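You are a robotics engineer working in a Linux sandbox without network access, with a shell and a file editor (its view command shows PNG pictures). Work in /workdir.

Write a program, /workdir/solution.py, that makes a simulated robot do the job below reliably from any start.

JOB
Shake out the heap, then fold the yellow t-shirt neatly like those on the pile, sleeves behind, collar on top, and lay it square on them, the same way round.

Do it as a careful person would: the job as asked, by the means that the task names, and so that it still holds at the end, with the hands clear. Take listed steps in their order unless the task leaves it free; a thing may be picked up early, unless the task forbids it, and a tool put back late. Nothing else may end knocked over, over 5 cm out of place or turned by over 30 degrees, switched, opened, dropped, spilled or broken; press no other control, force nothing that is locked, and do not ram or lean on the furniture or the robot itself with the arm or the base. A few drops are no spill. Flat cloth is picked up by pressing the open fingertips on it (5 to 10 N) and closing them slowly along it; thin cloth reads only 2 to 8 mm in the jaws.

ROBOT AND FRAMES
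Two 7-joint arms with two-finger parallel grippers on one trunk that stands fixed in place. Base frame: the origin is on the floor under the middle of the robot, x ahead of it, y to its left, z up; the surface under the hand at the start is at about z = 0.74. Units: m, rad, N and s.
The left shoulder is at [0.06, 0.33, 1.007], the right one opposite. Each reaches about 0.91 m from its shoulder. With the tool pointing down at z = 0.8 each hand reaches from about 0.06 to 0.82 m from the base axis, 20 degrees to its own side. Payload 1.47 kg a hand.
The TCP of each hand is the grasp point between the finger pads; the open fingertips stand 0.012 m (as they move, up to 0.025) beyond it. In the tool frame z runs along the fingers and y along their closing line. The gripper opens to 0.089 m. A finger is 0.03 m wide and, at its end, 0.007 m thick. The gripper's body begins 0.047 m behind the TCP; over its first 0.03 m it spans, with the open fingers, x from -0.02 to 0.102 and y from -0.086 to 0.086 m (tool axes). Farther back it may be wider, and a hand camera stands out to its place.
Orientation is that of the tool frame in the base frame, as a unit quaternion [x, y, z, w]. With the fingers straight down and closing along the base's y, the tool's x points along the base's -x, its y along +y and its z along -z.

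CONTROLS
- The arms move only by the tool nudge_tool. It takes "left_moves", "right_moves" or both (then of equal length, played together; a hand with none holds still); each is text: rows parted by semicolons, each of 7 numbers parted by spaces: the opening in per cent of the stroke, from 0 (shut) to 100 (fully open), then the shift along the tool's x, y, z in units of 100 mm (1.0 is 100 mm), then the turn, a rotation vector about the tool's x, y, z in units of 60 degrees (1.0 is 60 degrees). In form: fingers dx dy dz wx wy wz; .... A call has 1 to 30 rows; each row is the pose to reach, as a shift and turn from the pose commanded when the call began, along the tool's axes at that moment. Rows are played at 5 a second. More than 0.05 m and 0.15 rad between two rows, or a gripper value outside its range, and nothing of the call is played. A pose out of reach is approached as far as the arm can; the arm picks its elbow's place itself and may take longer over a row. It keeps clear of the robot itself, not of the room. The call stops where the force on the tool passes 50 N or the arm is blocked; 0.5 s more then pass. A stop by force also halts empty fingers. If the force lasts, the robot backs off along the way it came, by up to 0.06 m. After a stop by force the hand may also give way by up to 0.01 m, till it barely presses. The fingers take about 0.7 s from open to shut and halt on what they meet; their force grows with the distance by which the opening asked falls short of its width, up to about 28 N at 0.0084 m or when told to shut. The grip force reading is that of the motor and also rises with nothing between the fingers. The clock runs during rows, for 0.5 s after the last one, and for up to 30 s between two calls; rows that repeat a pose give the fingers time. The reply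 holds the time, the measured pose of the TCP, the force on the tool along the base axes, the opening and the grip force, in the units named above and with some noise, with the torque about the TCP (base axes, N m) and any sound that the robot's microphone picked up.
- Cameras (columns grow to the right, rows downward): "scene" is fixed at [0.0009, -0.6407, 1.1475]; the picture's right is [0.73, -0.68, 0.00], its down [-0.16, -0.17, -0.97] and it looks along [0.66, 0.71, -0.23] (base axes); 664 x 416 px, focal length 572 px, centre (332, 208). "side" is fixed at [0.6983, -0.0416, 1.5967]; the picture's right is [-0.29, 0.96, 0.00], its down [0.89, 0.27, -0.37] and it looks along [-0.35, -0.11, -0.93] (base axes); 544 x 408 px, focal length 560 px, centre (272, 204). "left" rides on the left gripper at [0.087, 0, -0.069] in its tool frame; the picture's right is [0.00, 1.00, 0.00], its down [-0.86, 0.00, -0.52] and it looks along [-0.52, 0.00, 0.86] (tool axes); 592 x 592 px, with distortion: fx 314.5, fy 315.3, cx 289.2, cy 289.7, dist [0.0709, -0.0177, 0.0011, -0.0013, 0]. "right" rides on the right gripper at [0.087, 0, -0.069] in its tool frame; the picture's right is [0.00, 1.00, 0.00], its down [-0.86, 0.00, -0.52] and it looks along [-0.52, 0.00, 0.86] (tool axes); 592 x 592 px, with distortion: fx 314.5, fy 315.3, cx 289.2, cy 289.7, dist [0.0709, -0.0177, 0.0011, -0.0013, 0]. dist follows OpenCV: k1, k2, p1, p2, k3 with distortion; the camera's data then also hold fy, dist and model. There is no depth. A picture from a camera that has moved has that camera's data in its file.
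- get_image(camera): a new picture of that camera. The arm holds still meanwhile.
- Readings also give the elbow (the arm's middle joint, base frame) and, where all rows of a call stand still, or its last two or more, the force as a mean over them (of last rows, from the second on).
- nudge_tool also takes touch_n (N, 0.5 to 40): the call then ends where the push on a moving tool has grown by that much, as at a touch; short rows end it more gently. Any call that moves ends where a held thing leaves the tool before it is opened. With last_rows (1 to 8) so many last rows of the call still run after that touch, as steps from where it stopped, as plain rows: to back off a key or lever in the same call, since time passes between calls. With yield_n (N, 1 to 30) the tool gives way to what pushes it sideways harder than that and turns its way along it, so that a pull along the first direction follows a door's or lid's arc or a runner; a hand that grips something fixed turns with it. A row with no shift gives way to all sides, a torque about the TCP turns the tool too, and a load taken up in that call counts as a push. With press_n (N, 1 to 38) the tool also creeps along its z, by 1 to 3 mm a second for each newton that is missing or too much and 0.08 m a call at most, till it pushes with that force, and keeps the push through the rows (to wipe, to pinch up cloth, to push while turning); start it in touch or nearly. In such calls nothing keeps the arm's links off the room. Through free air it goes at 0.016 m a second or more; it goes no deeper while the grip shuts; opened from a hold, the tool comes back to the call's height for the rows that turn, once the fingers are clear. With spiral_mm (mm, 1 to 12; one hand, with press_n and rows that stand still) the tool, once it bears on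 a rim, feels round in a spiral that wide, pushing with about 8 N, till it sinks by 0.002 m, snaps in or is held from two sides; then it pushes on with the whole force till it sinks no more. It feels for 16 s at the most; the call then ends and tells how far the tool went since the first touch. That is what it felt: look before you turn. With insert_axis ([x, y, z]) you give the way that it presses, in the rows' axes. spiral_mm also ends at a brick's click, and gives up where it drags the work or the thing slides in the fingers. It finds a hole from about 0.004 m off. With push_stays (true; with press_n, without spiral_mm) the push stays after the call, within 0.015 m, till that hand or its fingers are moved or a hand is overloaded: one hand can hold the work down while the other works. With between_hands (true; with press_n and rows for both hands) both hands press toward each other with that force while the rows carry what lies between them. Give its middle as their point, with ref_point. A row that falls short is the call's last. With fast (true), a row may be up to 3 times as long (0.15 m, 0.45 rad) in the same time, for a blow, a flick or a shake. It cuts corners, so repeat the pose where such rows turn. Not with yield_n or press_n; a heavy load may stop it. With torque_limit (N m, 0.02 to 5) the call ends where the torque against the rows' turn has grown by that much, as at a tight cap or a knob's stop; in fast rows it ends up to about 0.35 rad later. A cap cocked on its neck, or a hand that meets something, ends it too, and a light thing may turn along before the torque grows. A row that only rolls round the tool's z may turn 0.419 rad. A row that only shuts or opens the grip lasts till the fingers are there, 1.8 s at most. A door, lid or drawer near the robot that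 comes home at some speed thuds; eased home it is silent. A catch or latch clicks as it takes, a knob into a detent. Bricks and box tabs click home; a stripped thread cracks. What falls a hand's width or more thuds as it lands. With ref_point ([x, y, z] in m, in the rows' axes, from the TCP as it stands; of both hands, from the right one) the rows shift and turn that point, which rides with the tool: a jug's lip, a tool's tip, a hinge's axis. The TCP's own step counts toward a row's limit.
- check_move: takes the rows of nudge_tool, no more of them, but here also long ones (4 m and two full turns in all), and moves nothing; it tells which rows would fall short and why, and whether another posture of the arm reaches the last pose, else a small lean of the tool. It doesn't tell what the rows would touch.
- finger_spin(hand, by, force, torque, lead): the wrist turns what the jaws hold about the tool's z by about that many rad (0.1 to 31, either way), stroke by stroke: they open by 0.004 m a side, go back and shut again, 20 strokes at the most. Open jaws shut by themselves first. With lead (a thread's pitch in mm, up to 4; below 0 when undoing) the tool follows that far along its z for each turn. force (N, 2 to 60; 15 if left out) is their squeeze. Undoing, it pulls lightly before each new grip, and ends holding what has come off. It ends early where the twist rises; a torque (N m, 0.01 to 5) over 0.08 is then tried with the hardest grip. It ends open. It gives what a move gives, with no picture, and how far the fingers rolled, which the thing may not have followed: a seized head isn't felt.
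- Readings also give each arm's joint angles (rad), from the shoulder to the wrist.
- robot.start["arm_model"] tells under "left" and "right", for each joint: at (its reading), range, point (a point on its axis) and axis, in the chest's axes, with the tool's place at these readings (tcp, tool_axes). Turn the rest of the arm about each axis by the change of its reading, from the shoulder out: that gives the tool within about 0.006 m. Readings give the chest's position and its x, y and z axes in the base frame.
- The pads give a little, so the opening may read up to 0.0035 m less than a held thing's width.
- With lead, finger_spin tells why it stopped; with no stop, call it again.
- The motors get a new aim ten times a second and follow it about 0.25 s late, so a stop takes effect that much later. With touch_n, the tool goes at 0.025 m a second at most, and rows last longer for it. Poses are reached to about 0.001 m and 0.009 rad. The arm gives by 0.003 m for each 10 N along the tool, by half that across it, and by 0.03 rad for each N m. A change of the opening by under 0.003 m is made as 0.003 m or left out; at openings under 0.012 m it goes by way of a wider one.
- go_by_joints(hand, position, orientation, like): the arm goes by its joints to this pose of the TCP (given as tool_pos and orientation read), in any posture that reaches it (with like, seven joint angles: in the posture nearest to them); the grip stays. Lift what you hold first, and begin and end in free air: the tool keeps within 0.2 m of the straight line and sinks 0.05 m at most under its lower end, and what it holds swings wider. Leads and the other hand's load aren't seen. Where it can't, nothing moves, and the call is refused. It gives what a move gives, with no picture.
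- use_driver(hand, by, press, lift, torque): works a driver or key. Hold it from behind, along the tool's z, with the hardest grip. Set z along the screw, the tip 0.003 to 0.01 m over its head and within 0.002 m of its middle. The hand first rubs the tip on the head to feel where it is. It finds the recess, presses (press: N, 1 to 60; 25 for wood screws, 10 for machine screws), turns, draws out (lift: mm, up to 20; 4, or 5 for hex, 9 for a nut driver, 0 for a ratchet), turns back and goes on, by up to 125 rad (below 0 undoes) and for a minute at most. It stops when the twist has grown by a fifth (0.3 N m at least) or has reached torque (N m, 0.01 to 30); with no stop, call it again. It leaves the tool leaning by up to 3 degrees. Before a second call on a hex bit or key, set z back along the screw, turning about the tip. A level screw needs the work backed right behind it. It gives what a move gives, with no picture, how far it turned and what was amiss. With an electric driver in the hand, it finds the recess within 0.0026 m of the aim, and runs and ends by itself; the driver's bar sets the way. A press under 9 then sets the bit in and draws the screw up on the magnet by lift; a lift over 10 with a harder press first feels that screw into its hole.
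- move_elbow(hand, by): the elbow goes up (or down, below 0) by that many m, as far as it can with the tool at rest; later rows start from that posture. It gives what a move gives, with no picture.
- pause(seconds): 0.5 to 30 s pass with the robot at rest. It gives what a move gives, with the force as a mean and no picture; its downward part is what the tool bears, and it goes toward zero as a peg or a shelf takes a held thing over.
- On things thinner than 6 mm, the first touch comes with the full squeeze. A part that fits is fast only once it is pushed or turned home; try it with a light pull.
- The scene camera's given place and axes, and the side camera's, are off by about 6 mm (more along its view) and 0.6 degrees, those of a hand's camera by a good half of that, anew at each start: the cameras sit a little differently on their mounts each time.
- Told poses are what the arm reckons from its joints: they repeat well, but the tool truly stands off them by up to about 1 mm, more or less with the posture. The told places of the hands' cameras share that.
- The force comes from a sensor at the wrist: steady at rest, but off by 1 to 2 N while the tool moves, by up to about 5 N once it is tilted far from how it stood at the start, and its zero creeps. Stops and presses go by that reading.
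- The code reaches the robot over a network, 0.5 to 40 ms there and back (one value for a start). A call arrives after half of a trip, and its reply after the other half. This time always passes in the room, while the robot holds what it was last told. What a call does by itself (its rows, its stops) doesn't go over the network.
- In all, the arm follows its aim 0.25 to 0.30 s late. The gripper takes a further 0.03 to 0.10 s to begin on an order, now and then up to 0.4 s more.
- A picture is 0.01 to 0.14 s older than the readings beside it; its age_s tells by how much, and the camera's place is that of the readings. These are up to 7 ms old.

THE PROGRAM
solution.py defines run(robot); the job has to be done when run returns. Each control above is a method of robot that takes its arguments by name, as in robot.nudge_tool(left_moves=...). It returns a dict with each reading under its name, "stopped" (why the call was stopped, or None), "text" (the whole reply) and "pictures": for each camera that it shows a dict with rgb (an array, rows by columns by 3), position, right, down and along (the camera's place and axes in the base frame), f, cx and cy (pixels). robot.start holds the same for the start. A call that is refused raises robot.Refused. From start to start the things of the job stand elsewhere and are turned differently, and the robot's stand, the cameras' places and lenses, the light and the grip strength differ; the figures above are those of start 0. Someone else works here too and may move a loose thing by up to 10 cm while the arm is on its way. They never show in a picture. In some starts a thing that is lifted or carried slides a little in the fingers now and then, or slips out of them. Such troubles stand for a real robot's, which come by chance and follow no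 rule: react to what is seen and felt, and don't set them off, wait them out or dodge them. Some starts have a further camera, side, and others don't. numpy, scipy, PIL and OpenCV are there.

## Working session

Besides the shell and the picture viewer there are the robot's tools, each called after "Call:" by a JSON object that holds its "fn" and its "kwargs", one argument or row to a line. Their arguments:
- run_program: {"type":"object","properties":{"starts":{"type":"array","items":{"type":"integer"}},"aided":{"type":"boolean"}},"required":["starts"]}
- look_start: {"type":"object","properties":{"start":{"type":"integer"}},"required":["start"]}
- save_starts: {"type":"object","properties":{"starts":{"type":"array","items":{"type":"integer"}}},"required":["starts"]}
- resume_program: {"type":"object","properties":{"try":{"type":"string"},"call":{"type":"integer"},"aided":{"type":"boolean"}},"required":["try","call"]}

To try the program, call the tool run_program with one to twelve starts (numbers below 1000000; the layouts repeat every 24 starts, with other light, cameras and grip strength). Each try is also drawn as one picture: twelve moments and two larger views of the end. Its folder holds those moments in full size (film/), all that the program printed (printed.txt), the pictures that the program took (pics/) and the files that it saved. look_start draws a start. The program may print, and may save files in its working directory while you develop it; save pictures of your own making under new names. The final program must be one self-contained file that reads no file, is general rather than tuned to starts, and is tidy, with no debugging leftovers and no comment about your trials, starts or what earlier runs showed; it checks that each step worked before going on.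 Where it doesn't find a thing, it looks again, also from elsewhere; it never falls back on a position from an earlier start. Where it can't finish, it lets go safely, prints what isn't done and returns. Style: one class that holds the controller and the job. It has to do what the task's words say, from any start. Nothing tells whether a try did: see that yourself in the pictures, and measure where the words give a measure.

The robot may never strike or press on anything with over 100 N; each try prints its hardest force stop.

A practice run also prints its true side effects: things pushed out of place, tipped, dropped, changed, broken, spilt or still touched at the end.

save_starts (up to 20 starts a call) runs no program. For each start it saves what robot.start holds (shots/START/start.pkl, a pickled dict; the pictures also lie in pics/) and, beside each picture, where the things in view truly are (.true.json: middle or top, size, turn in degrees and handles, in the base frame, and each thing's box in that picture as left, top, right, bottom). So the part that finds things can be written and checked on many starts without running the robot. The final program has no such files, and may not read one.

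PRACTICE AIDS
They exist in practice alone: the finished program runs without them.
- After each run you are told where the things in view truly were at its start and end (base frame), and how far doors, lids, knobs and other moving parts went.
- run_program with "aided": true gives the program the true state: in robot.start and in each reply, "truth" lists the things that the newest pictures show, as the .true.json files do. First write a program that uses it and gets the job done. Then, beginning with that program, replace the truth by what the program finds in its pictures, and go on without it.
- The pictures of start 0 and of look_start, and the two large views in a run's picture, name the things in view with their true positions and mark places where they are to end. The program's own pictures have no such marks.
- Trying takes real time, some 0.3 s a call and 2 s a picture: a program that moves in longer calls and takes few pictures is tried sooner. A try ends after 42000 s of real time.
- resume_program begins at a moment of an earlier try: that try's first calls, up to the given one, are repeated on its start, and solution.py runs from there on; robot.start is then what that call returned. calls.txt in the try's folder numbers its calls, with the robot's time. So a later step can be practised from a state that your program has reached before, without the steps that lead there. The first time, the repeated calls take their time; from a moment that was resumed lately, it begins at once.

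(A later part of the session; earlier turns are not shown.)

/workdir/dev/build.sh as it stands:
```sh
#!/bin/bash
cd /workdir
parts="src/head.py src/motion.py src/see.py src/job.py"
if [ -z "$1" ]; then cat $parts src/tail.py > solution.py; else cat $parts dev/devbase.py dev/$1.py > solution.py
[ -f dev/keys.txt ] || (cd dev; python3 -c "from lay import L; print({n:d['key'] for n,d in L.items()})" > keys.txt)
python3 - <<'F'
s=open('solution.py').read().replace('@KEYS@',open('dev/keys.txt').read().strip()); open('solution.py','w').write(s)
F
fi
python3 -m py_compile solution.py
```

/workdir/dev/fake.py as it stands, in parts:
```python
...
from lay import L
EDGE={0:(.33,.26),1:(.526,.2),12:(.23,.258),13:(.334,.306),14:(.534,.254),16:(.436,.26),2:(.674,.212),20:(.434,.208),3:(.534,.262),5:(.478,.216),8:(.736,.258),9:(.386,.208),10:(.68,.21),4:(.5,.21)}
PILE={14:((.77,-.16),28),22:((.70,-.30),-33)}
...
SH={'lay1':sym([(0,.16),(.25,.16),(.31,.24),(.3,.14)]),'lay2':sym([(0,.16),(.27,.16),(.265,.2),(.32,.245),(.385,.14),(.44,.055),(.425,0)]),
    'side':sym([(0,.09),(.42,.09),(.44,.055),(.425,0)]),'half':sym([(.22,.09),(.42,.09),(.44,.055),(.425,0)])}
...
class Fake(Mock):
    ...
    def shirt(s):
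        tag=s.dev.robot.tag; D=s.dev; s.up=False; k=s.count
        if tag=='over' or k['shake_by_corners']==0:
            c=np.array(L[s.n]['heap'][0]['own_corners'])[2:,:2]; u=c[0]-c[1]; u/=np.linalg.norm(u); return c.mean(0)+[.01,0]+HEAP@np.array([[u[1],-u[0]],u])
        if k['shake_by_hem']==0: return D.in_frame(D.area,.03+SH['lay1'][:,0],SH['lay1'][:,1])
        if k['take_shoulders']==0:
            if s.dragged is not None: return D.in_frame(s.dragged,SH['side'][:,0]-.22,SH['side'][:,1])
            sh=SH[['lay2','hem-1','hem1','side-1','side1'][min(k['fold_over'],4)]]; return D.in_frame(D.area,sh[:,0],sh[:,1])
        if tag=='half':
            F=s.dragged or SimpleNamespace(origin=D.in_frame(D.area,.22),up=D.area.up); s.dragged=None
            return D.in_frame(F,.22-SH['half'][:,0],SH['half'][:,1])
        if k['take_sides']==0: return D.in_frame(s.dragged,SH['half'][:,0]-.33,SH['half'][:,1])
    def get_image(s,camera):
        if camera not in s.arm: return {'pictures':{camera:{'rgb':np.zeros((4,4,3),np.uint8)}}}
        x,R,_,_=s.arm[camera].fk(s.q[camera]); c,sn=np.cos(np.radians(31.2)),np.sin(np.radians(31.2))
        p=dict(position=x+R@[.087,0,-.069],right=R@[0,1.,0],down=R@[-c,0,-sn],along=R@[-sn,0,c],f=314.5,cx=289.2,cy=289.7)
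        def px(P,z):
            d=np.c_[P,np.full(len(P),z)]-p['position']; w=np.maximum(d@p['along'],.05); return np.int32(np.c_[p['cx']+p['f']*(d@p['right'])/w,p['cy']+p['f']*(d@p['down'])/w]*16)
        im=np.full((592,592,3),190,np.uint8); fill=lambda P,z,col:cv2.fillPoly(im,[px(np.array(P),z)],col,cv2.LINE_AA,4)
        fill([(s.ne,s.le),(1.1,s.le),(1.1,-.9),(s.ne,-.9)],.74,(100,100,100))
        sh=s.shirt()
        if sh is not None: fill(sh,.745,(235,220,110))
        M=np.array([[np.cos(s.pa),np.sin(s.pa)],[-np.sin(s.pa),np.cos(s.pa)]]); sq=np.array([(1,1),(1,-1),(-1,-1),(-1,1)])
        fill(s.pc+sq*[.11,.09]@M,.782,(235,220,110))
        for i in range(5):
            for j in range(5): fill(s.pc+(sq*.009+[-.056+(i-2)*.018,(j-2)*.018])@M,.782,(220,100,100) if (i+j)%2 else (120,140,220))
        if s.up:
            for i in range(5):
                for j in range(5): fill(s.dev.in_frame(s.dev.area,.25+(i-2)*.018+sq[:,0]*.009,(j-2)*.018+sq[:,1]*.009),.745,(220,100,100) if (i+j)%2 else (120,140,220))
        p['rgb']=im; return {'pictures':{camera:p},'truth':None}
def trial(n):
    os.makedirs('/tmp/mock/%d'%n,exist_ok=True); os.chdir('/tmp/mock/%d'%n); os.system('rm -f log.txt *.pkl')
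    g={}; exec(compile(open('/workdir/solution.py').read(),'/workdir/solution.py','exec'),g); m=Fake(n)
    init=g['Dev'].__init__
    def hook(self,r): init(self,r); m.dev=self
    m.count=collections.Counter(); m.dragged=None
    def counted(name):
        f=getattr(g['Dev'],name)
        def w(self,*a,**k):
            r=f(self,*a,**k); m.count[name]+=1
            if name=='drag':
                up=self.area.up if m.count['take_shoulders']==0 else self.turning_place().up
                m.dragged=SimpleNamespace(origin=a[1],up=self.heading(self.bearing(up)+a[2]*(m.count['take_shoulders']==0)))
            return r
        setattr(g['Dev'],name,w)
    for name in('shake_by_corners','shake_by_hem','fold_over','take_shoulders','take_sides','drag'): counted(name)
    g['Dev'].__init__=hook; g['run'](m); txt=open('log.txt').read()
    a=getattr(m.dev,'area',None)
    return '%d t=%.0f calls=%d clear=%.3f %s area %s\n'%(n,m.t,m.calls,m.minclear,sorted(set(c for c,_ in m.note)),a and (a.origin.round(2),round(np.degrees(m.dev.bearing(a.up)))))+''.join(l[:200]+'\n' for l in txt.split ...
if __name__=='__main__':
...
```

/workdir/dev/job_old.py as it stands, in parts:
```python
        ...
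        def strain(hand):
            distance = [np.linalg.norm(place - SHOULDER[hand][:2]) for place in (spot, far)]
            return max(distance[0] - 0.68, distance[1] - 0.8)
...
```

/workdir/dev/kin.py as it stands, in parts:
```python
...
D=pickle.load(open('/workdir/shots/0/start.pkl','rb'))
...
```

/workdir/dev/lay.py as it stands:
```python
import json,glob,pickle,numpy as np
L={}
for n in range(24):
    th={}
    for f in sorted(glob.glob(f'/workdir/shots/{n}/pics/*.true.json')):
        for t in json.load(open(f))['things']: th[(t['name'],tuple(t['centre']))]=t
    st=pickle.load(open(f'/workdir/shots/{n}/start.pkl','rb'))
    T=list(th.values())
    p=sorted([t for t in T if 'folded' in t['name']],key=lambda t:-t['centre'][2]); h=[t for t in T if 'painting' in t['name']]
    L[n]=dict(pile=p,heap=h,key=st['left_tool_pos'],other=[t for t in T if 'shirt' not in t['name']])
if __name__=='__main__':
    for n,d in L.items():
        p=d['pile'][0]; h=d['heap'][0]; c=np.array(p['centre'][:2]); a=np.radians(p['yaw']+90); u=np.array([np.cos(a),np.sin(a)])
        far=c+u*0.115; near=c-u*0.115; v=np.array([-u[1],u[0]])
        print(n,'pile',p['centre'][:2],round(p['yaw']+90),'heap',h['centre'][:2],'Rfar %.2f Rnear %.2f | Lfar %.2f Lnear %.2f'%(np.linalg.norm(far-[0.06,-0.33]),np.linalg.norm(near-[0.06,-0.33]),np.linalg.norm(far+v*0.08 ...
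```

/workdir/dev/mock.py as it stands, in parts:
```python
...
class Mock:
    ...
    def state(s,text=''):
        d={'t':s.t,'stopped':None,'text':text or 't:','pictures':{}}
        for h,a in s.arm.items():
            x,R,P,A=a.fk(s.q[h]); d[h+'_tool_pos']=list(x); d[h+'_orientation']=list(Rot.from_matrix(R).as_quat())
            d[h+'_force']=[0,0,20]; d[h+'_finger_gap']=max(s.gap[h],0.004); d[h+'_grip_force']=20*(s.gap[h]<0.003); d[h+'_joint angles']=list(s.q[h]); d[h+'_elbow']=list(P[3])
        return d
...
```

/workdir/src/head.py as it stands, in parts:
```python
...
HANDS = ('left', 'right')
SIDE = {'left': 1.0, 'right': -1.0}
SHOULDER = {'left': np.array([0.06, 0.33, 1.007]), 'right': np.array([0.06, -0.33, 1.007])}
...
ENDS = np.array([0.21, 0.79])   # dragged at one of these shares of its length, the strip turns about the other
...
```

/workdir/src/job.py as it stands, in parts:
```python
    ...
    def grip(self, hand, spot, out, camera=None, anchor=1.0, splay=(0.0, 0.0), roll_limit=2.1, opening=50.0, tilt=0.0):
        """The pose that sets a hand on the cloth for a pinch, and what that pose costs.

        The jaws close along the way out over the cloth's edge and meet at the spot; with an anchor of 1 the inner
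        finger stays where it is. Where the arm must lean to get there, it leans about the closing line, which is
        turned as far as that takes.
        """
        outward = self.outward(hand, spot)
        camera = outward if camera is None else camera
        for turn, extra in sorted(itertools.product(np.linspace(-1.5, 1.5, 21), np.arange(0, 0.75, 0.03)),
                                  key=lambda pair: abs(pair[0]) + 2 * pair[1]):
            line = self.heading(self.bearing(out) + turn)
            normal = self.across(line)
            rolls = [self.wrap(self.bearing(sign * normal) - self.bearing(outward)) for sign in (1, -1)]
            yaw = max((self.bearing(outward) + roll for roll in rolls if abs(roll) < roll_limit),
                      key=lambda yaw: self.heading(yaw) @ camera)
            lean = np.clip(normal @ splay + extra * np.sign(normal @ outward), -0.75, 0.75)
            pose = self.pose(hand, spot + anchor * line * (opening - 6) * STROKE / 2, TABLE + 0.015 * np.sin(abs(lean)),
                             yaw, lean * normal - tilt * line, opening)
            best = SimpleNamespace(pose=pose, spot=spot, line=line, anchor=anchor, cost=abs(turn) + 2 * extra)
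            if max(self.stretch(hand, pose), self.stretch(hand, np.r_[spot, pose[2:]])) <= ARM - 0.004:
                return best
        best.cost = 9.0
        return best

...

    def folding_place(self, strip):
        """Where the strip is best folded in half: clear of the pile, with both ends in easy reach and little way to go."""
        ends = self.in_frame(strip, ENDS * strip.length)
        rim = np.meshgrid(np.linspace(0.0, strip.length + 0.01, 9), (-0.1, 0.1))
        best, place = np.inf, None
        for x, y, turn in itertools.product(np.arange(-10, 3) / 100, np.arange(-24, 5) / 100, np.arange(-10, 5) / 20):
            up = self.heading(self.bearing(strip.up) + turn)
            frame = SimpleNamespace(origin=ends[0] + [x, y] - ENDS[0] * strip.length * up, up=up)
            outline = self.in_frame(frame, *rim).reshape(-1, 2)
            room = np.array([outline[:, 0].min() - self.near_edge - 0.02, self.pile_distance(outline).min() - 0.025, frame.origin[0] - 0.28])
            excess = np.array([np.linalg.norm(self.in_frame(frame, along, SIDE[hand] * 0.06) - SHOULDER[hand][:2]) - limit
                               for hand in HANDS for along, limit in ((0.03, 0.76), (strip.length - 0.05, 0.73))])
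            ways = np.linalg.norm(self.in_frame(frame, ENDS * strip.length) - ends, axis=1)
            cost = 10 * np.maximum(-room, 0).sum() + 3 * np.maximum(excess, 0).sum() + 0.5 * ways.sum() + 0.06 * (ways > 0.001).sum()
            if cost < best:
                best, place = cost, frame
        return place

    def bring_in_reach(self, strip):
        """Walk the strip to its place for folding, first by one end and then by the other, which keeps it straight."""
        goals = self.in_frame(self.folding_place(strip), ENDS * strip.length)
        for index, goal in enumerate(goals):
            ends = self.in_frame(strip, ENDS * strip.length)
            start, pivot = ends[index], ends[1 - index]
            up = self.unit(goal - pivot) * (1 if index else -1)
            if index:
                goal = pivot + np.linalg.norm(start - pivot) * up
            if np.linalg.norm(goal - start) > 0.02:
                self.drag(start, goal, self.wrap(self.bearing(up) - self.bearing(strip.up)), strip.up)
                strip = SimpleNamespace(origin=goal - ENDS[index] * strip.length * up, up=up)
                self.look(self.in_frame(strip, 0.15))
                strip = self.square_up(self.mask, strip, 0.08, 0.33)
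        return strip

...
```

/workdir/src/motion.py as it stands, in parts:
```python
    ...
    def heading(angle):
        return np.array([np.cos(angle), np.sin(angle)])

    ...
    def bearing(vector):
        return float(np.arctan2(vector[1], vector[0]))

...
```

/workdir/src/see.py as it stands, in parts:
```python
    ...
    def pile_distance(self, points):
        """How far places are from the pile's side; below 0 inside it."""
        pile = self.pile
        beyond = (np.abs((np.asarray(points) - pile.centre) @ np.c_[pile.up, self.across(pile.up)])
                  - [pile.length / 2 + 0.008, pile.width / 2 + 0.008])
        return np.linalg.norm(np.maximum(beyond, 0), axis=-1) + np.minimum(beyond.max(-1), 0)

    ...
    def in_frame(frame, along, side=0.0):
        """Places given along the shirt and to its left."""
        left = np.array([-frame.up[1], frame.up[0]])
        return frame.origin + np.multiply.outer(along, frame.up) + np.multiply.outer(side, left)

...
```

```bash
cd /workdir/dev && sed -i 's/max(s.gap\[h\],0.004)/max(s.gap[h],0.006)/' mock.py && python3 - <<'F'
s=open('fake.py').read()
i=s.index("        if k['take_shoulders']==0:\n"); j=s.index("    def get_image")
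s=s[:i]+'''        if k['fold_over']<4:
            sh=SH[['lay2','hem-1','hem1','side-1','side1'][k['fold_over']]]; return D.in_frame(D.area,sh[:,0],sh[:,1])
        F=s.frame or D.area
        if k['take_shoulders']==0: return D.in_frame(F,SH['side'][:,0],SH['side'][:,1])
        if k['take_sides']==0:
            s.up=[D.in_frame(F,.17),F.up]; return D.in_frame(F,.44-SH['half'][:,0],SH['half'][:,1])
'''+s[j:]
s=s.replace("fill(s.dev.in_frame(s.dev.area,.25+(i-2)*.018+sq[:,0]*.009,(j-2)*.018+sq[:,1]*.009),.745,","fill(s.dev.in_frame(SimpleNamespace(origin=s.up[0],up=s.up[1]),(i-2)*.018+sq[:,0]*.009,(j-2)*.018+sq[:,1]*.009),.745,")
i=s.index("                up=self.area.up if"); j=s.index("            return r")
s=s[:i]+'''                F=m.frame or self.area; t=a[2]/(1.05 if m.count['take_shoulders'] else 1); R=np.array([[np.cos(t),-np.sin(t)],[np.sin(t),np.cos(t)]])
                m.frame=SimpleNamespace(origin=a[1]+R@(F.origin-a[0]),up=R@F.up); g['print']('DRAG',a[0].round(2),a[1].round(2),round(a[2],2))
'''+s[j:]
s=s.replace("m.dragged=None","m.frame=None").replace("or 'Starting' in l or 'sides' in l","or 'failed' in l or 'sgrip' in l or 'DRAG' in l")
s=s.replace("EDGE={0:(.33,.26),","EDGE={19:(.48,.306),0:(.33,.26),")
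open('fake.py','w').write(s)
F
time OMP_NUM_THREADS=1 python3 fake.py
```

```text
0 t=250 calls=132 clear=0.019 [123, 124] area (array([0.33, 0.06]), 0)
  print: sgrip left 0 spot [0.409 0.060] lean -0.24 turn 0.45 dist 0.71 
  print: sgrip right 0 spot [0.410 -0.056] lean 0.38 turn -0.60 dist 0.76 
  print: DRAG [0.44 0.06] [0.45 0.06] -3.3
1 t=259 calls=141 clear=-0.008 [104, 105, 106, 107, 108, 132, 133, 134, 135, 136] area (array([0.31, 0.24]), 0)
  print: DRAG [0.66 0.24] [0.64 0.14] -0.4
  print: sgrip left 0 spot [0.403 0.068] lean 0.14 turn -0.15 dist 0.67 
  print: sgrip right 0 spot [0.403 -0.066] lean 0.30 turn 0.00 dist 0.72 inward
  print: DRAG [0.42 0.24] [0.43 0.24] -2.88
2 t=269 calls=148 clear=0.013 [116, 139, 140, 141, 142, 143] area (array([0.32, 0.46]), -23)
  print: DRAG [0.41 0.43] [0.37 0.42] 0.08
  print: DRAG [0.61 0.34] [0.59 0.29] -0.18
  print: sgrip left 0 spot [0.403 0.068] lean -0.10 turn 0.00 dist 0.61 
  print: sgrip right 0 spot [0.404 -0.066] lean 0.33 turn 0.00 dist 0.77 inward
  print: DRAG [0.39 0.41] [0.41 0.36] -3.19
3 t=253 calls=137 clear=-0.021 [100, 101, 102, 103, 104, 128, 129, 130, 131] area (array([0.33, 0.23]), 0)
  print: DRAG [0.68 0.23] [0.66 0.12] -0.45
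  print: sgrip left 0 spot [0.403 0.068] lean 0.21 turn -0.45 dist 0.70 
  print: sgrip right 0 spot [0.403 -0.067] lean 0.30 turn 0.00 dist 0.72 inward
  print: DRAG [0.44 0.22] [0.45 0.23] -2.83
4 t=252 calls=137 clear=0.014 [104, 105, 106, 128, 129, 130, 131, 132] area (array([0.32, 0.18]), 0)
  print: DRAG [0.67 0.18] [0.66 0.1 ] -0.3
  print: sgrip left 0 spot [0.408 0.057] lean -0.26 turn 0.60 dist 0.70 
  print: sgrip right 0 spot [0.405 -0.066] lean 0.30 turn 0.00 dist 0.72 inward
  print: DRAG [0.43 0.17] [0.44 0.18] -2.99
5 t=246 calls=132 clear=0.017 [99, 100, 101, 123, 124, 125] area (array([0.31, 0.22]), -11)
  print: sgrip left 0 spot [0.405 0.064] lean -0.16 turn 0.30 dist 0.67 
  print: sgrip right 0 spot [0.406 -0.062] lean 0.32 turn -0.30 dist 0.75 inward
  print: DRAG [0.42 0.19] [0.43 0.19] 3.3
6 t=253 calls=137 clear=0.013 [104, 105, 106, 128, 129, 130, 131] area (array([0.32, 0.21]), 0)
  print: DRAG [0.67 0.21] [0.66 0.12] -0.35
  print: sgrip left 0 spot [0.408 0.056] lean -0.16 turn 0.75 dist 0.69 
  print: sgrip right 0 spot [0.404 -0.066] lean 0.30 turn 0.00 dist 0.73 inward
  print: DRAG [0.43 0.21] [0.44 0.21] -2.93
7 t=257 calls=139 clear=0.012 [106, 107, 108, 130, 131, 132] area (array([0.32, 0.11]), 0)
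  print: DRAG [0.67 0.12] [0.67 0.08] -0.15
  print: sgrip left 0 spot [0.408 0.060] lean -0.20 turn 0.60 dist 0.70 
  print: sgrip right 0 spot [0.407 -0.061] lean 0.32 turn -0.30 dist 0.74 inward
  print: DRAG [0.43 0.11] [0.44 0.11] -3.14
8 t=274 calls=150 clear=0.006 [117, 118, 119, 141, 142, 143, 144, 145] area (array([0.35, 0.54]), -20)
  print: DRAG [0.43 0.51] [0.4  0.41] 0.39
  print: DRAG [0.66 0.42] [0.64 0.31] -0.44
  print: sgrip left 0 spot [0.403 0.068] lean -0.01 turn -0.00 dist 0.66 
  print: sgrip right 0 spot [0.408 -0.057] lean 0.62 turn -0.30 dist 0.84 inward
  print: DRAG [0.42 0.41] [0.45 0.34] -3.24
9 t=252 calls=134 clear=0.017 [125, 126, 127, 128, 129] area (array([0.32, 0.1 ]), 0)
  print: sgrip left 0 spot [0.405 0.065] lean -0.16 turn 0.30 dist 0.68 
  print: sgrip right 0 spot [0.408 -0.057] lean 0.38 turn -0.60 dist 0.77 
  print: DRAG [0.43 0.1 ] [0.44 0.1 ] -3.3
10 t=272 calls=150 clear=0.017 [118, 141, 142, 143, 144, 145] area (array([0.32, 0.45]), -11)
  print: DRAG [0.41 0.43] [0.37 0.4 ] 0.13
  print: DRAG [0.63 0.38] [0.59 0.27] -0.48
  print: sgrip left 0 spot [0.403 0.068] lean -0.10 turn 0.00 dist 0.61 
  print: sgrip right 0 spot [0.405 -0.065] lean 0.30 turn 0.00 dist 0.75 inward
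  print: DRAG [0.39 0.39] [0.42 0.35] -2.93
11 t=259 calls=141 clear=0.014 [108, 109, 110, 132, 133, 134, 135, 136] area (array([0.32, 0.17]), 0)
  print: DRAG [0.67 0.17] [0.66 0.11] -0.25
  print: sgrip left 0 spot [0.406 0.059] lean -0.23 turn 0.60 dist 0.70 
  print: sgrip right 0 spot [0.402 -0.064] lean 0.30 turn -0.15 dist 0.73 inward
  print: DRAG [0.43 0.17] [0.44 0.17] -3.04
12 t=255 calls=134 clear=0.019 [125, 126] area (array([ 0.33, -0.05]), 0)
  print: sgrip left 0 spot [0.409 0.057] lean -0.42 turn 0.45 dist 0.75 
  print: sgrip right 0 spot [0.408 -0.060] lean 0.24 turn -0.45 dist 0.71 
  print: DRAG [ 0.44 -0.05] [ 0.45 -0.05] -3.3
13 t=256 calls=136 clear=0.017 [127, 128, 129] area (array([0.36, 0.03]), 0)
  print: sgrip left 0 spot [0.407 0.056] lean -0.35 turn 0.60 dist 0.74 
  print: sgrip right 0 spot [0.408 -0.051] lean 0.37 turn -0.75 dist 0.77 
  print: DRAG [0.47 0.03] [0.48 0.03] -3.3
14 t=253 calls=137 clear=0.011 [104, 105, 106, 128, 129, 130, 131] area (array([0.33, 0.18]), 0)
  print: DRAG [0.68 0.18] [0.66 0.11] -0.3
  print: sgrip left 0 spot [0.409 0.055] lean -0.29 turn 0.60 dist 0.70 
  print: sgrip right 0 spot [0.405 -0.064] lean 0.36 turn 0.00 dist 0.73 inward
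  print: DRAG [0.44 0.18] [0.45 0.18] -2.98
15 t=249 calls=132 clear=0.019 [123, 124] area (array([0.32, 0.07]), 0)
  print: sgrip left 0 spot [0.406 0.063] lean -0.25 turn 0.30 dist 0.70 
  print: sgrip right 0 spot [0.407 -0.056] lean 0.39 turn -0.45 dist 0.75 
  print: DRAG [0.43 0.07] [0.44 0.07] -3.3
16 t=266 calls=143 clear=0.007 [110, 111, 112, 134, 135, 136, 137, 138] area (array([0.37, 0.14]), 0)
  print: DRAG [0.72 0.14] [0.7  0.04] -0.4
  print: sgrip left 0 spot [0.409 0.050] lean -0.41 turn 1.05 dist 0.76 
  print: sgrip right 0 spot [0.405 -0.066] lean 0.33 turn 0.00 dist 0.73 inward
  print: DRAG [0.48 0.14] [0.49 0.14] -2.88
17 t=251 calls=134 clear=0.017 [125, 126, 127] area (array([0.32, 0.1 ]), 0)
  print: sgrip left 0 spot [0.406 0.064] lean -0.19 turn 0.30 dist 0.69 
  print: sgrip right 0 spot [0.407 -0.055] lean 0.38 turn -0.60 dist 0.77 
  print: DRAG [0.43 0.1 ] [0.44 0.1 ] 3.3
18 t=252 calls=137 clear=0.014 [104, 105, 106, 128, 129, 130, 131] area (array([0.32, 0.16]), 0)
  print: DRAG [0.67 0.17] [0.66 0.1 ] -0.25
  print: sgrip left 0 spot [0.407 0.058] lean -0.23 turn 0.60 dist 0.70 
  print: sgrip right 0 spot [0.404 -0.066] lean 0.30 turn -0.15 dist 0.73 inward
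  print: DRAG [0.43 0.16] [0.44 0.16] -3.04
19 t=266 calls=143 clear=-0.015 [106, 107, 108, 109, 110, 134, 135, 136] area (array([0.36, 0.2 ]), 0)
  print: DRAG [0.71 0.2 ] [0.69 0.1 ] -0.4
  print: sgrip left 0 spot [0.405 0.068] lean 0.29 turn -0.75 dist 0.73 
  print: sgrip right 0 spot [0.405 -0.065] lean 0.36 turn 0.00 dist 0.74 inward
  print: DRAG [0.47 0.19] [0.48 0.2 ] -2.88
20 t=251 calls=134 clear=0.010 [125, 126, 127, 128] area (array([0.32, 0.09]), 0)
  print: sgrip left 0 spot [0.405 0.064] lean -0.19 turn 0.30 dist 0.69 
  print: sgrip right 0 spot [0.408 -0.057] lean 0.35 turn -0.60 dist 0.76 
  print: DRAG [0.43 0.09] [0.44 0.09] -3.3
21 t=257 calls=139 clear=0.011 [106, 107, 108, 130, 131, 132, 133] area (array([0.32, 0.12]), 0)
  print: DRAG [0.67 0.12] [0.67 0.08] -0.15
  print: sgrip left 0 spot [0.410 0.059] lean -0.30 turn 0.45 dist 0.70 
  print: sgrip right 0 spot [0.407 -0.061] lean 0.32 turn -0.30 dist 0.74 inward
  print: DRAG [0.43 0.12] [0.44 0.12] -3.14
22 t=244 calls=130 clear=0.018 [121, 122, 123] area (array([0.32, 0.14]), -6)
  print: sgrip left 0 spot [0.407 0.061] lean -0.21 turn 0.45 dist 0.69 
  print: sgrip right 0 spot [0.408 -0.059] lean 0.36 turn -0.45 dist 0.76 
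  print: DRAG [0.43 0.13] [0.44 0.13] 3.3
23 t=249 calls=132 clear=0.017 [123, 124, 125] area (array([0.32, 0.05]), 0)
  print: sgrip left 0 spot [0.407 0.061] lean -0.28 turn 0.30 dist 0.70 
  print: sgrip right 0 spot [0.407 -0.057] lean 0.36 turn -0.45 dist 0.74 
  print: DRAG [0.43 0.05] [0.44 0.05] 3.29
real	1m21.858s
user	2m37.311s
sys	0m0.906s
```

```bash
cd /workdir && python3 - <<'F'
s=open('src/job.py').read()
def rep(a,b):
    global s
    assert s.count(a)==1,(s.count(a),a); s=s.replace(a,b)
def block(a,b,new):
    global s
    i=s.index(a); j=s.index(b,i); s=s[:i]+new+s[j:]
rep("extra * np.sign(normal @ outward), -0.75, 0.75)","extra * np.sign(normal @ splay or normal @ outward), -0.75, 0.75)")
block("    def folding_place(","    def bring_in_reach(",'''    def strain(self, hand, strip, length):
        """About how far a hand has to lean to take its shoulder of a strip, and how far off the hem is for it."""
        hem, spot = (self.in_frame(strip, along, SIDE[hand] * 0.06) - SHOULDER[hand][:2] for along in (0.03, length - 0.05))
        slant = np.clip(SIDE[hand] * (self.bearing(strip.up) - self.bearing(spot)) + 0.3, 0.05, np.pi / 2)
        return max((np.linalg.norm(spot) - 0.665) / (0.27 * np.sin(slant)) - 0.33, 0) + 4 * max(np.linalg.norm(hem) - 0.78, 0)

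    def folding_place(self, strip):
        """Where the strip is best folded in half: clear of the pile, with both ends in easy reach and little way to go."""
        ends = self.in_frame(strip, ENDS * strip.length)
        rim = np.meshgrid(np.linspace(0.0, strip.length + 0.01, 9), (-0.1, 0.1))
        best, place = np.inf, None
        for x, y, turn in itertools.product(np.arange(-10, 3) / 100, np.arange(-24, 5) / 100, np.arange(-10, 5) / 20):
            up = self.heading(self.bearing(strip.up) + turn)
            frame = SimpleNamespace(origin=ends[0] + [x, y] - ENDS[0] * strip.length * up, up=up)
            outline = self.in_frame(frame, *rim).reshape(-1, 2)
            room = np.array([outline[:, 0].min() - self.near_edge - 0.015, self.pile_distance(outline).min() - 0.02, frame.origin[0] - 0.28])
            ways = np.linalg.norm(self.in_frame(frame, ENDS * strip.length) - ends, axis=1)
            cost = (10 * np.maximum(-room, 0).sum() + 0.7 * sum(self.strain(hand, frame, strip.length) for hand in HANDS)
                    + 0.4 * ways.sum() + 0.05 * (ways > 0.001).sum())
            if cost < best:
                best, place = cost, frame
        return place

''')
open('src/job.py','w').write(s)
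F
bash dev/build.sh e14; cd dev;  OMP_NUM_THREADS=1 python3 fake.py | grep -v "DRAG.* -\?[23]\.[0-9]*$" | tr -d '\n' | sed 's/  print: sgrip//g; s/  print://g; s/ spot//g; s/\([0-9]\+ t=\)/\n\1/g; s/area (array//g'
```

```text
0 t=250 calls=132 clear=0.019 [123, 124] ([0.33, 0.06]), 0) left 0 [0.409 0.060] lean -0.24 turn 0.45 dist 0.71  right 0 [0.410 -0.056] lean 0.38 turn -0.60 dist 0.76 
1 t=259 calls=141 clear=0.014 [108, 109, 110, 132, 133, 134, 135, 136] ([0.31, 0.24]), 0) DRAG [0.66 0.24] [0.65 0.17] -0.3 left 0 [0.407 0.061] lean -0.15 turn 0.45 dist 0.67  right 0 [0.407 -0.062] lean 0.36 turn -0.15 dist 0.75 inward
2 t=256 calls=139 clear=0.020 [131, 132, 133, 134] ([0.32, 0.46]), -23) DRAG [0.65 0.33] [0.63 0.29] -0.15 left 0 [0.403 0.068] lean -0.10 turn 0.00 dist 0.65  right 0 [0.407 -0.064] lean 0.45 turn 0.00 dist 0.79 inward
3 t=265 calls=146 clear=0.011 [113, 114, 115, 137, 138, 139, 140] ([0.33, 0.23]), 0) DRAG [0.43 0.23] [0.42 0.25] -0.07 DRAG [0.67 0.23] [0.66 0.16] -0.28 left 0 [0.409 0.057] lean -0.23 turn 0.60 dist 0.68  right 0 [0.405 -0.063] lean 0.33 turn -0.15 dist 0.75 inward
4 t=252 calls=137 clear=0.013 [104, 105, 106, 128, 129, 130, 131, 132] ([0.32, 0.18]), 0) DRAG [0.67 0.18] [0.66 0.12] -0.25 left 0 [0.407 0.058] lean -0.23 turn 0.60 dist 0.69  right 0 [0.406 -0.063] lean 0.36 turn -0.15 dist 0.74 inward
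5 t=246 calls=132 clear=0.017 [99, 100, 101, 123, 124, 125] ([0.31, 0.22]), -11) left 0 [0.405 0.064] lean -0.16 turn 0.30 dist 0.67  right 0 [0.406 -0.062] lean 0.32 turn -0.30 dist 0.75 inward
6 t=253 calls=137 clear=0.011 [104, 105, 106, 128, 129, 130, 131] ([0.32, 0.21]), 0) DRAG [0.67 0.21] [0.66 0.14] -0.3 left 0 [0.409 0.057] lean -0.23 turn 0.60 dist 0.69  right 0 [0.407 -0.063] lean 0.33 turn -0.15 dist 0.74 inward
7 t=257 calls=139 clear=0.012 [106, 107, 108, 130, 131, 132] ([0.32, 0.11]), 0) DRAG [0.67 0.12] [0.67 0.08] -0.15 left 0 [0.408 0.060] lean -0.20 turn 0.60 dist 0.70  right 0 [0.407 -0.061] lean 0.32 turn -0.30 dist 0.74 inward
8 t=274 calls=150 clear=0.006 [117, 118, 141, 142, 143, 144, 145] ([0.35, 0.54]), -20) DRAG [0.43 0.51] [0.4  0.42] 0.36 DRAG [0.66 0.42] [0.64 0.31] -0.46 left 0 [0.404 0.068] lean -0.09 turn -0.45 dist 0.65  right 0 [0.407 -0.060] lean 0.66 turn 0.00 dist 0.82 inward
9 t=263 calls=143 clear=0.017 [134, 135, 136, 137, 138] ([0.32, 0.1 ]), 0) DRAG [0.67 0.1 ] [0.67 0.08] -0.1 left 0 [0.409 0.059] lean -0.24 turn 0.45 dist 0.70  right 0 [0.408 -0.060] lean 0.37 turn -0.30 dist 0.74 
10 t=259 calls=140 clear=0.018 [131, 132, 133, 134, 135] ([0.32, 0.45]), -11) DRAG [0.66 0.38] [0.61 0.26] -0.5 left 0 [0.403 0.068] lean -0.10 turn 0.00 dist 0.63  right 0 [0.404 -0.067] lean 0.30 turn 0.00 dist 0.75 inward
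11 t=259 calls=141 clear=0.011 [108, 109, 110, 132, 133, 134, 135, 136] ([0.32, 0.17]), 0) DRAG [0.67 0.17] [0.67 0.12] -0.2 left 0 [0.410 0.058] lean -0.20 turn 0.60 dist 0.69  right 0 [0.408 -0.061] lean 0.35 turn -0.30 dist 0.75 inward
12 t=255 calls=134 clear=0.019 [125, 126] ([ 0.33, -0.05]), 0) left 0 [0.409 0.057] lean -0.42 turn 0.45 dist 0.75  right 0 [0.408 -0.060] lean 0.24 turn -0.45 dist 0.71 
13 t=269 calls=145 clear=0.019 [136, 137, 138] ([0.36, 0.03]), 0) DRAG [0.45 0.03] [0.42 0.02] 0.03 left 0 [0.409 0.061] lean -0.31 turn 0.30 dist 0.71  right 0 [0.410 -0.055] lean 0.32 turn -0.60 dist 0.74 
14 t=253 calls=137 clear=0.012 [104, 105, 106, 128, 129, 130, 131] ([0.33, 0.18]), 0) DRAG [0.68 0.18] [0.67 0.12] -0.25 left 0 [0.406 0.058] lean -0.23 turn 0.60 dist 0.70  right 0 [0.406 -0.063] lean 0.39 turn -0.15 dist 0.75 inward
15 t=249 calls=132 clear=0.019 [123, 124] ([0.32, 0.07]), 0) left 0 [0.406 0.063] lean -0.25 turn 0.30 dist 0.70  right 0 [0.407 -0.056] lean 0.39 turn -0.45 dist 0.75 
16 t=277 calls=152 clear=0.008 [119, 120, 121, 143, 144, 145, 146, 147] ([0.37, 0.14]), 0) DRAG [0.46 0.14] [0.42 0.14] -0.0 DRAG [0.68 0.14] [0.68 0.09] -0.2 left 0 [0.409 0.055] lean -0.29 turn 0.60 dist 0.71  right 0 [0.407 -0.061] lean 0.35 turn -0.30 dist 0.75 inward
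17 t=264 calls=143 clear=0.017 [134, 135, 136] ([0.32, 0.1 ]), 0) DRAG [0.67 0.1 ] [0.67 0.08] -0.1 left 0 [0.408 0.059] lean -0.24 turn 0.45 dist 0.70  right 0 [0.409 -0.059] lean 0.30 turn -0.45 dist 0.74 
18 t=252 calls=137 clear=0.010 [104, 105, 106, 128, 129, 130, 131] ([0.32, 0.16]), 0) DRAG [0.67 0.17] [0.67 0.11] -0.2 left 0 [0.410 0.058] lean -0.20 turn 0.60 dist 0.70  right 0 [0.408 -0.060] lean 0.42 turn -0.15 dist 0.75 inward
19 t=280 calls=152 clear=0.006 [119, 120, 121, 143, 144, 145] ([0.36, 0.2 ]), 0) DRAG [0.45 0.2 ] [0.43 0.13] 0.25 DRAG [0.68 0.19] [0.68 0.09] -0.39 left 0 [0.409 0.056] lean -0.22 turn 0.75 dist 0.72  right 0 [0.409 -0.058] lean 0.47 turn -0.30 dist 0.76 inward
20 t=251 calls=134 clear=0.010 [125, 126, 127, 128] ([0.32, 0.09]), 0) left 0 [0.405 0.064] lean -0.19 turn 0.30 dist 0.69  right 0 [0.408 -0.057] lean 0.35 turn -0.60 dist 0.76 
21 t=257 calls=139 clear=0.011 [106, 107, 108, 130, 131, 132, 133] ([0.32, 0.12]), 0) DRAG [0.67 0.12] [0.67 0.08] -0.15 left 0 [0.410 0.059] lean -0.30 turn 0.45 dist 0.70  right 0 [0.407 -0.061] lean 0.32 turn -0.30 dist 0.74 inward
22 t=244 calls=130 clear=0.018 [121, 122, 123] ([0.32, 0.14]), -6) left 0 [0.407 0.061] lean -0.21 turn 0.45 dist 0.69  right 0 [0.408 -0.059] lean 0.36 turn -0.45 dist 0.76 
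23 t=249 calls=132 clear=0.017 [123, 124, 125] ([0.32, 0.05]), 0) left 0 [0.407 0.061] lean -0.28 turn 0.30 dist 0.70  right 0 [0.407 -0.057] lean 0.36 turn -0.45 dist 0.74 
```

Call:
{"fn": "run_program", "kwargs": {
  "starts": [146,147,163,156,152,154,166,160,150,151,159,148],
  "aided": true
}}

```text
start 146: the program ran to its end; ended at 355 s after 191 calls; force stops 0; side effects: none; picture: runs/022_start146/film.png
truly, at the start (base frame, m): yellow painting t-shirt middle [0.519, 0.292, 0.772], its own corners (two of the hem, then the upper outer ends) [[0.594, 0.268, 0.741], [0.524, 0.287, 0.741], [0.508, 0.403, 0.741], [0.542, 0.201, 0.741]], the middle of its top edge [0.449, 0.343, 0.745], 21% lying open; folded yellow t-shirt middle [0.654, 0.011, 0.771], turned -114.0 degrees; folded yellow t-shirt middle [0.664, 0.016, 0.75], turned -116.0 degrees; white wavy ring middle [0.54, -0.218, 0.745], turned -38.0 degrees
truly, at the end (base frame, m): yellow painting t-shirt middle [0.647, 0.013, 0.797], its own corners (two of the hem, then the upper outer ends) [[0.752, -0.006, 0.789], [0.717, -0.052, 0.79], [0.619, -0.02, 0.797], [0.661, 0.015, 0.791]], the middle of its top edge [0.743, -0.027, 0.787], 26% lying open; orange wavy ring middle [0.54, -0.343, 0.745], turned -97.0 degrees; white wavy ring middle [0.54, -0.218, 0.745], turned -38.0 degrees; basket floor middle [0.605, -0.483, 0.76], turned -90.0 degrees

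start 147: the program ran to its end; ended at 304 s after 168 calls; force stops 0; side effects: none; picture: runs/022_start147/film.png
truly, at the start (base frame, m): yellow painting t-shirt middle [0.519, 0.137, 0.772], its own corners (two of the hem, then the upper outer ends) [[0.593, 0.109, 0.741], [0.523, 0.131, 0.741], [0.513, 0.247, 0.741], [0.538, 0.044, 0.741]], the middle of its top edge [0.451, 0.191, 0.745], 20% lying open; folded yellow t-shirt middle [0.655, -0.157, 0.771], turned -93.0 degrees; folded yellow t-shirt middle [0.665, -0.158, 0.75], turned -96.0 degrees; white wavy ring middle [0.59, -0.368, 0.745], turned -38.0 degrees
truly, at the end (base frame, m): yellow painting t-shirt middle [0.649, -0.154, 0.797], its own corners (two of the hem, then the upper outer ends) [[0.737, -0.138, 0.794], [0.728, -0.19, 0.79], [0.647, -0.199, 0.805], [0.614, -0.093, 0.792]], the middle of its top edge [0.755, -0.164, 0.784], 26% lying open; white wavy ring middle [0.59, -0.368, 0.745], turned -38.0 degrees; orange wavy ring middle [0.59, -0.493, 0.745], turned -97.0 degrees

start 163: the program ran to its end; ended at 366 s after 201 calls; force stops 0; side effects: none; picture: runs/022_start163/film.png
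truly, at the start (base frame, m): yellow painting t-shirt middle [0.544, 0.034, 0.772], its own corners (two of the hem, then the upper outer ends) [[0.621, 0.015, 0.741], [0.55, 0.029, 0.741], [0.526, 0.143, 0.741], [0.574, -0.055, 0.741]], the middle of its top edge [0.471, 0.08, 0.745], 21% lying open; folded yellow t-shirt middle [0.742, -0.193, 0.771], turned -94.0 degrees; folded yellow t-shirt middle [0.752, -0.193, 0.75], turned -96.0 degrees; white wavy ring middle [0.64, -0.417, 0.745], turned -38.0 degrees
truly, at the end (base frame, m): yellow painting t-shirt middle [0.738, -0.191, 0.798], its own corners (two of the hem, then the upper outer ends) [[0.832, -0.165, 0.789], [0.826, -0.238, 0.789], [0.715, -0.214, 0.803], [0.721, -0.138, 0.802]], the middle of its top edge [0.843, -0.206, 0.783], 25% lying open

start 156: the program ran to its end; ended at 968 s after 479 calls; force stops 0; side effects: none; picture: runs/022_start156/film.png
truly, at the start (base frame, m): yellow painting t-shirt middle [0.63, -0.202, 0.772], its own corners (two of the hem, then the upper outer ends) [[0.706, -0.224, 0.741], [0.635, -0.207, 0.741], [0.617, -0.092, 0.741], [0.656, -0.293, 0.741]], the middle of its top edge [0.559, -0.152, 0.745], 20% lying open; folded yellow t-shirt middle [0.642, -0.446, 0.771], turned -73.0 degrees; folded yellow t-shirt middle [0.651, -0.435, 0.75], turned -76.0 degrees
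truly, at the end (base frame, m): yellow painting t-shirt middle [0.541, -0.054, 0.767], its own corners (two of the hem, then the upper outer ends) [[0.523, -0.18, 0.748], [0.54, -0.046, 0.741], [0.56, -0.056, 0.795], [0.614, -0.155, 0.741]], the middle of its top edge [0.473, -0.087, 0.744], 23% lying open

start 152: the program ran to its end; ended at 1055 s after 467 calls; force stops 1, the hardest at 50 N; side effects: none; picture: runs/022_start152/film.png
truly, at the start (base frame, m): yellow painting t-shirt middle [0.565, 0.359, 0.772], its own corners (two of the hem, then the upper outer ends) [[0.643, 0.375, 0.741], [0.573, 0.357, 0.741], [0.502, 0.45, 0.741], [0.631, 0.291, 0.741]], the middle of its top edge [0.479, 0.369, 0.745], 20% lying open; folded yellow t-shirt middle [0.538, 0.064, 0.771], turned -69.0 degrees; folded yellow t-shirt middle [0.546, 0.072, 0.75], turned -72.0 degrees; white wavy ring middle [0.59, -0.168, 0.745], turned -38.0 degrees; white wavy ring middle [0.71, -0.167, 0.745], turned -83.0 degrees
truly, at the end (base frame, m): yellow painting t-shirt middle [0.463, 0.464, 0.76], its own corners (two of the hem, then the upper outer ends) [[0.493, 0.545, 0.75], [0.696, 0.474, 0.742], [0.383, 0.461, 0.758], [0.339, 0.39, 0.745]], the middle of its top edge [0.411, 0.543, 0.744], 34% lying open; orange wavy ring middle [0.59, -0.293, 0.745], turned -97.0 degrees

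start 154: the program ran to its end; ended at 345 s after 197 calls; force stops 0; side effects: none; picture: runs/022_start154/film.png
truly, at the start (base frame, m): yellow painting t-shirt middle [0.463, 0.297, 0.772], its own corners (two of the hem, then the upper outer ends) [[0.54, 0.278, 0.741], [0.469, 0.292, 0.741], [0.446, 0.406, 0.741], [0.493, 0.207, 0.741]], the middle of its top edge [0.39, 0.344, 0.745], 20% lying open; folded yellow t-shirt middle [0.602, 0.001, 0.771], turned -100.0 degrees; folded yellow t-shirt middle [0.612, -0.002, 0.75], turned -102.0 degrees
truly, at the end (base frame, m): yellow painting t-shirt middle [0.595, 0.001, 0.798], its own corners (two of the hem, then the upper outer ends) [[0.695, 0.014, 0.789], [0.676, -0.046, 0.802], [0.568, -0.041, 0.806], [0.603, 0.048, 0.801]], the middle of its top edge [0.699, -0.022, 0.787], 25% lying open; orange wavy ring middle [0.54, -0.342, 0.745], turned -97.0 degrees; white wavy ring middle [0.54, -0.217, 0.745], turned -38.0 degrees

start 166: the program ran to its end; ended at 308 s after 162 calls; force stops 0; side effects: none; picture: runs/022_start166/film.png
truly, at the start (base frame, m): yellow painting t-shirt middle [0.495, -0.027, 0.772], its own corners (two of the hem, then the upper outer ends) [[0.573, -0.034, 0.741], [0.501, -0.031, 0.741], [0.461, 0.079, 0.741], [0.537, -0.111, 0.741]], the middle of its top edge [0.415, 0.009, 0.745], 20% lying open; white wavy ring middle [0.59, -0.467, 0.745], turned -38.0 degrees
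truly, at the end (base frame, m): yellow painting t-shirt middle [0.755, -0.215, 0.797], its own corners (two of the hem, then the upper outer ends) [[0.85, -0.152, 0.796], [0.857, -0.238, 0.796], [0.755, -0.233, 0.797], [0.705, -0.165, 0.794]], the middle of its top edge [0.86, -0.213, 0.791], 26% lying open; white wavy ring middle [0.59, -0.467, 0.745], turned -38.0 degrees; orange wavy ring middle [0.59, -0.592, 0.745], turned -97.0 degrees

start 160: the program ran to its end; ended at 280 s after 155 calls; force stops 0; side effects: none; picture: runs/022_start160/film.png
truly, at the start (base frame, m): yellow painting t-shirt middle [0.587, -0.023, 0.772], its own corners (two of the hem, then the upper outer ends) [[0.658, 0.013, 0.741], [0.595, -0.023, 0.741], [0.502, 0.049, 0.741], [0.668, -0.071, 0.741]], the middle of its top edge [0.501, -0.035, 0.745], 20% lying open; folded yellow t-shirt middle [0.58, -0.237, 0.771], turned -72.0 degrees; folded yellow t-shirt middle [0.589, -0.226, 0.75], turned -75.0 degrees
truly, at the end (base frame, m): yellow painting t-shirt middle [0.571, -0.243, 0.796], its own corners (two of the hem, then the upper outer ends) [[0.646, -0.185, 0.79], [0.668, -0.256, 0.79], [0.568, -0.29, 0.792], [0.564, -0.222, 0.787]], the middle of its top edge [0.675, -0.231, 0.785], 26% lying open; folded yellow t-shirt middle [0.58, -0.237, 0.771], turned -72.0 degrees; folded yellow t-shirt middle [0.589, -0.226, 0.75], turned -75.0 degrees; white wavy ring middle [0.59, -0.467, 0.745], turned -38.0 degrees

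start 150: the program ran to its end; ended at 319 s after 183 calls; force stops 0; side effects: none; picture: runs/022_start150/film.png
truly, at the start (base frame, m): yellow painting t-shirt middle [0.581, 0.128, 0.772], its own corners (two of the hem, then the upper outer ends) [[0.657, 0.151, 0.741], [0.589, 0.126, 0.741], [0.51, 0.213, 0.741], [0.653, 0.066, 0.741]], the middle of its top edge [0.495, 0.13, 0.745], 20% lying open
truly, at the end (base frame, m): yellow painting t-shirt middle [0.707, -0.183, 0.797], its own corners (two of the hem, then the upper outer ends) [[0.792, -0.167, 0.792], [0.788, -0.206, 0.79], [0.693, -0.185, 0.794], [0.705, -0.153, 0.79]], the middle of its top edge [0.816, -0.176, 0.785], 25% lying open

start 151: the program ran to its end; ended at 311 s after 169 calls; force stops 0; side effects: none; picture: runs/022_start151/film.png
truly, at the start (base frame, m): yellow painting t-shirt middle [0.461, -0.027, 0.772], its own corners (two of the hem, then the upper outer ends) [[0.539, -0.035, 0.741], [0.467, -0.031, 0.741], [0.428, 0.079, 0.741], [0.502, -0.111, 0.741]], the middle of its top edge [0.382, 0.009, 0.745], 21% lying open; folded yellow t-shirt middle [0.655, -0.275, 0.771], turned -92.0 degrees; folded yellow t-shirt middle [0.665, -0.274, 0.75], turned -95.0 degrees; white wavy ring middle [0.54, -0.517, 0.745], turned -38.0 degrees
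truly, at the end (base frame, m): yellow painting t-shirt middle [0.65, -0.28, 0.797], its own corners (two of the hem, then the upper outer ends) [[0.748, -0.245, 0.789], [0.737, -0.314, 0.791], [0.628, -0.312, 0.8], [0.638, -0.255, 0.797]], the middle of its top edge [0.757, -0.286, 0.783], 26% lying open; white wavy ring middle [0.54, -0.517, 0.745], turned -38.0 degrees

start 159: the program ran to its end; ended at 303 s after 162 calls; force stops 0; side effects: none; picture: runs/022_start159/film.png
truly, at the start (base frame, m): yellow painting t-shirt middle [0.457, -0.018, 0.772], its own corners (two of the hem, then the upper outer ends) [[0.532, -0.046, 0.741], [0.462, -0.024, 0.741], [0.453, 0.092, 0.741], [0.476, -0.111, 0.741]], the middle of its top edge [0.39, 0.036, 0.745], 20% lying open; folded yellow t-shirt middle [0.656, -0.321, 0.771], turned -89.0 degrees
truly, at the end (base frame, m): yellow painting t-shirt middle [0.647, -0.315, 0.797], its own corners (two of the hem, then the upper outer ends) [[0.722, -0.294, 0.79], [0.73, -0.353, 0.794], [0.626, -0.32, 0.802], [0.622, -0.26, 0.806]], the middle of its top edge [0.757, -0.33, 0.783], 27% lying open; white wavy ring middle [0.54, -0.517, 0.745], turned -38.0 degrees

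start 148: the program ran to its end; ended at 327 s after 185 calls; force stops 0; side effects: none; picture: runs/022_start148/film.png
truly, at the start (base frame, m): yellow painting t-shirt middle [0.56, 0.101, 0.772], its own corners (two of the hem, then the upper outer ends) [[0.639, 0.108, 0.741], [0.567, 0.097, 0.741], [0.508, 0.198, 0.741], [0.618, 0.026, 0.741]], the middle of its top edge [0.476, 0.121, 0.745], 21% lying open; folded yellow t-shirt middle [0.505, -0.189, 0.771], turned -89.0 degrees; folded yellow t-shirt middle [0.515, -0.185, 0.75], turned -92.0 degrees
truly, at the end (base frame, m): yellow painting t-shirt middle [0.497, -0.187, 0.797], its own corners (two of the hem, then the upper outer ends) [[0.588, -0.151, 0.79], [0.586, -0.217, 0.792], [0.495, -0.218, 0.799], [0.522, -0.141, 0.804]], the middle of its top edge [0.598, -0.186, 0.793], 26% lying open; folded yellow t-shirt middle [0.505, -0.189, 0.771], turned -89.0 degrees; white wavy ring middle [0.54, -0.417, 0.745], turned -38.0 degrees; folded yellow t-shirt middle [0.515, -0.185, 0.75], turned -92.0 degrees; orange wavy ring middle [0.54, -0.542, 0.745], turned -97.0 degrees
```

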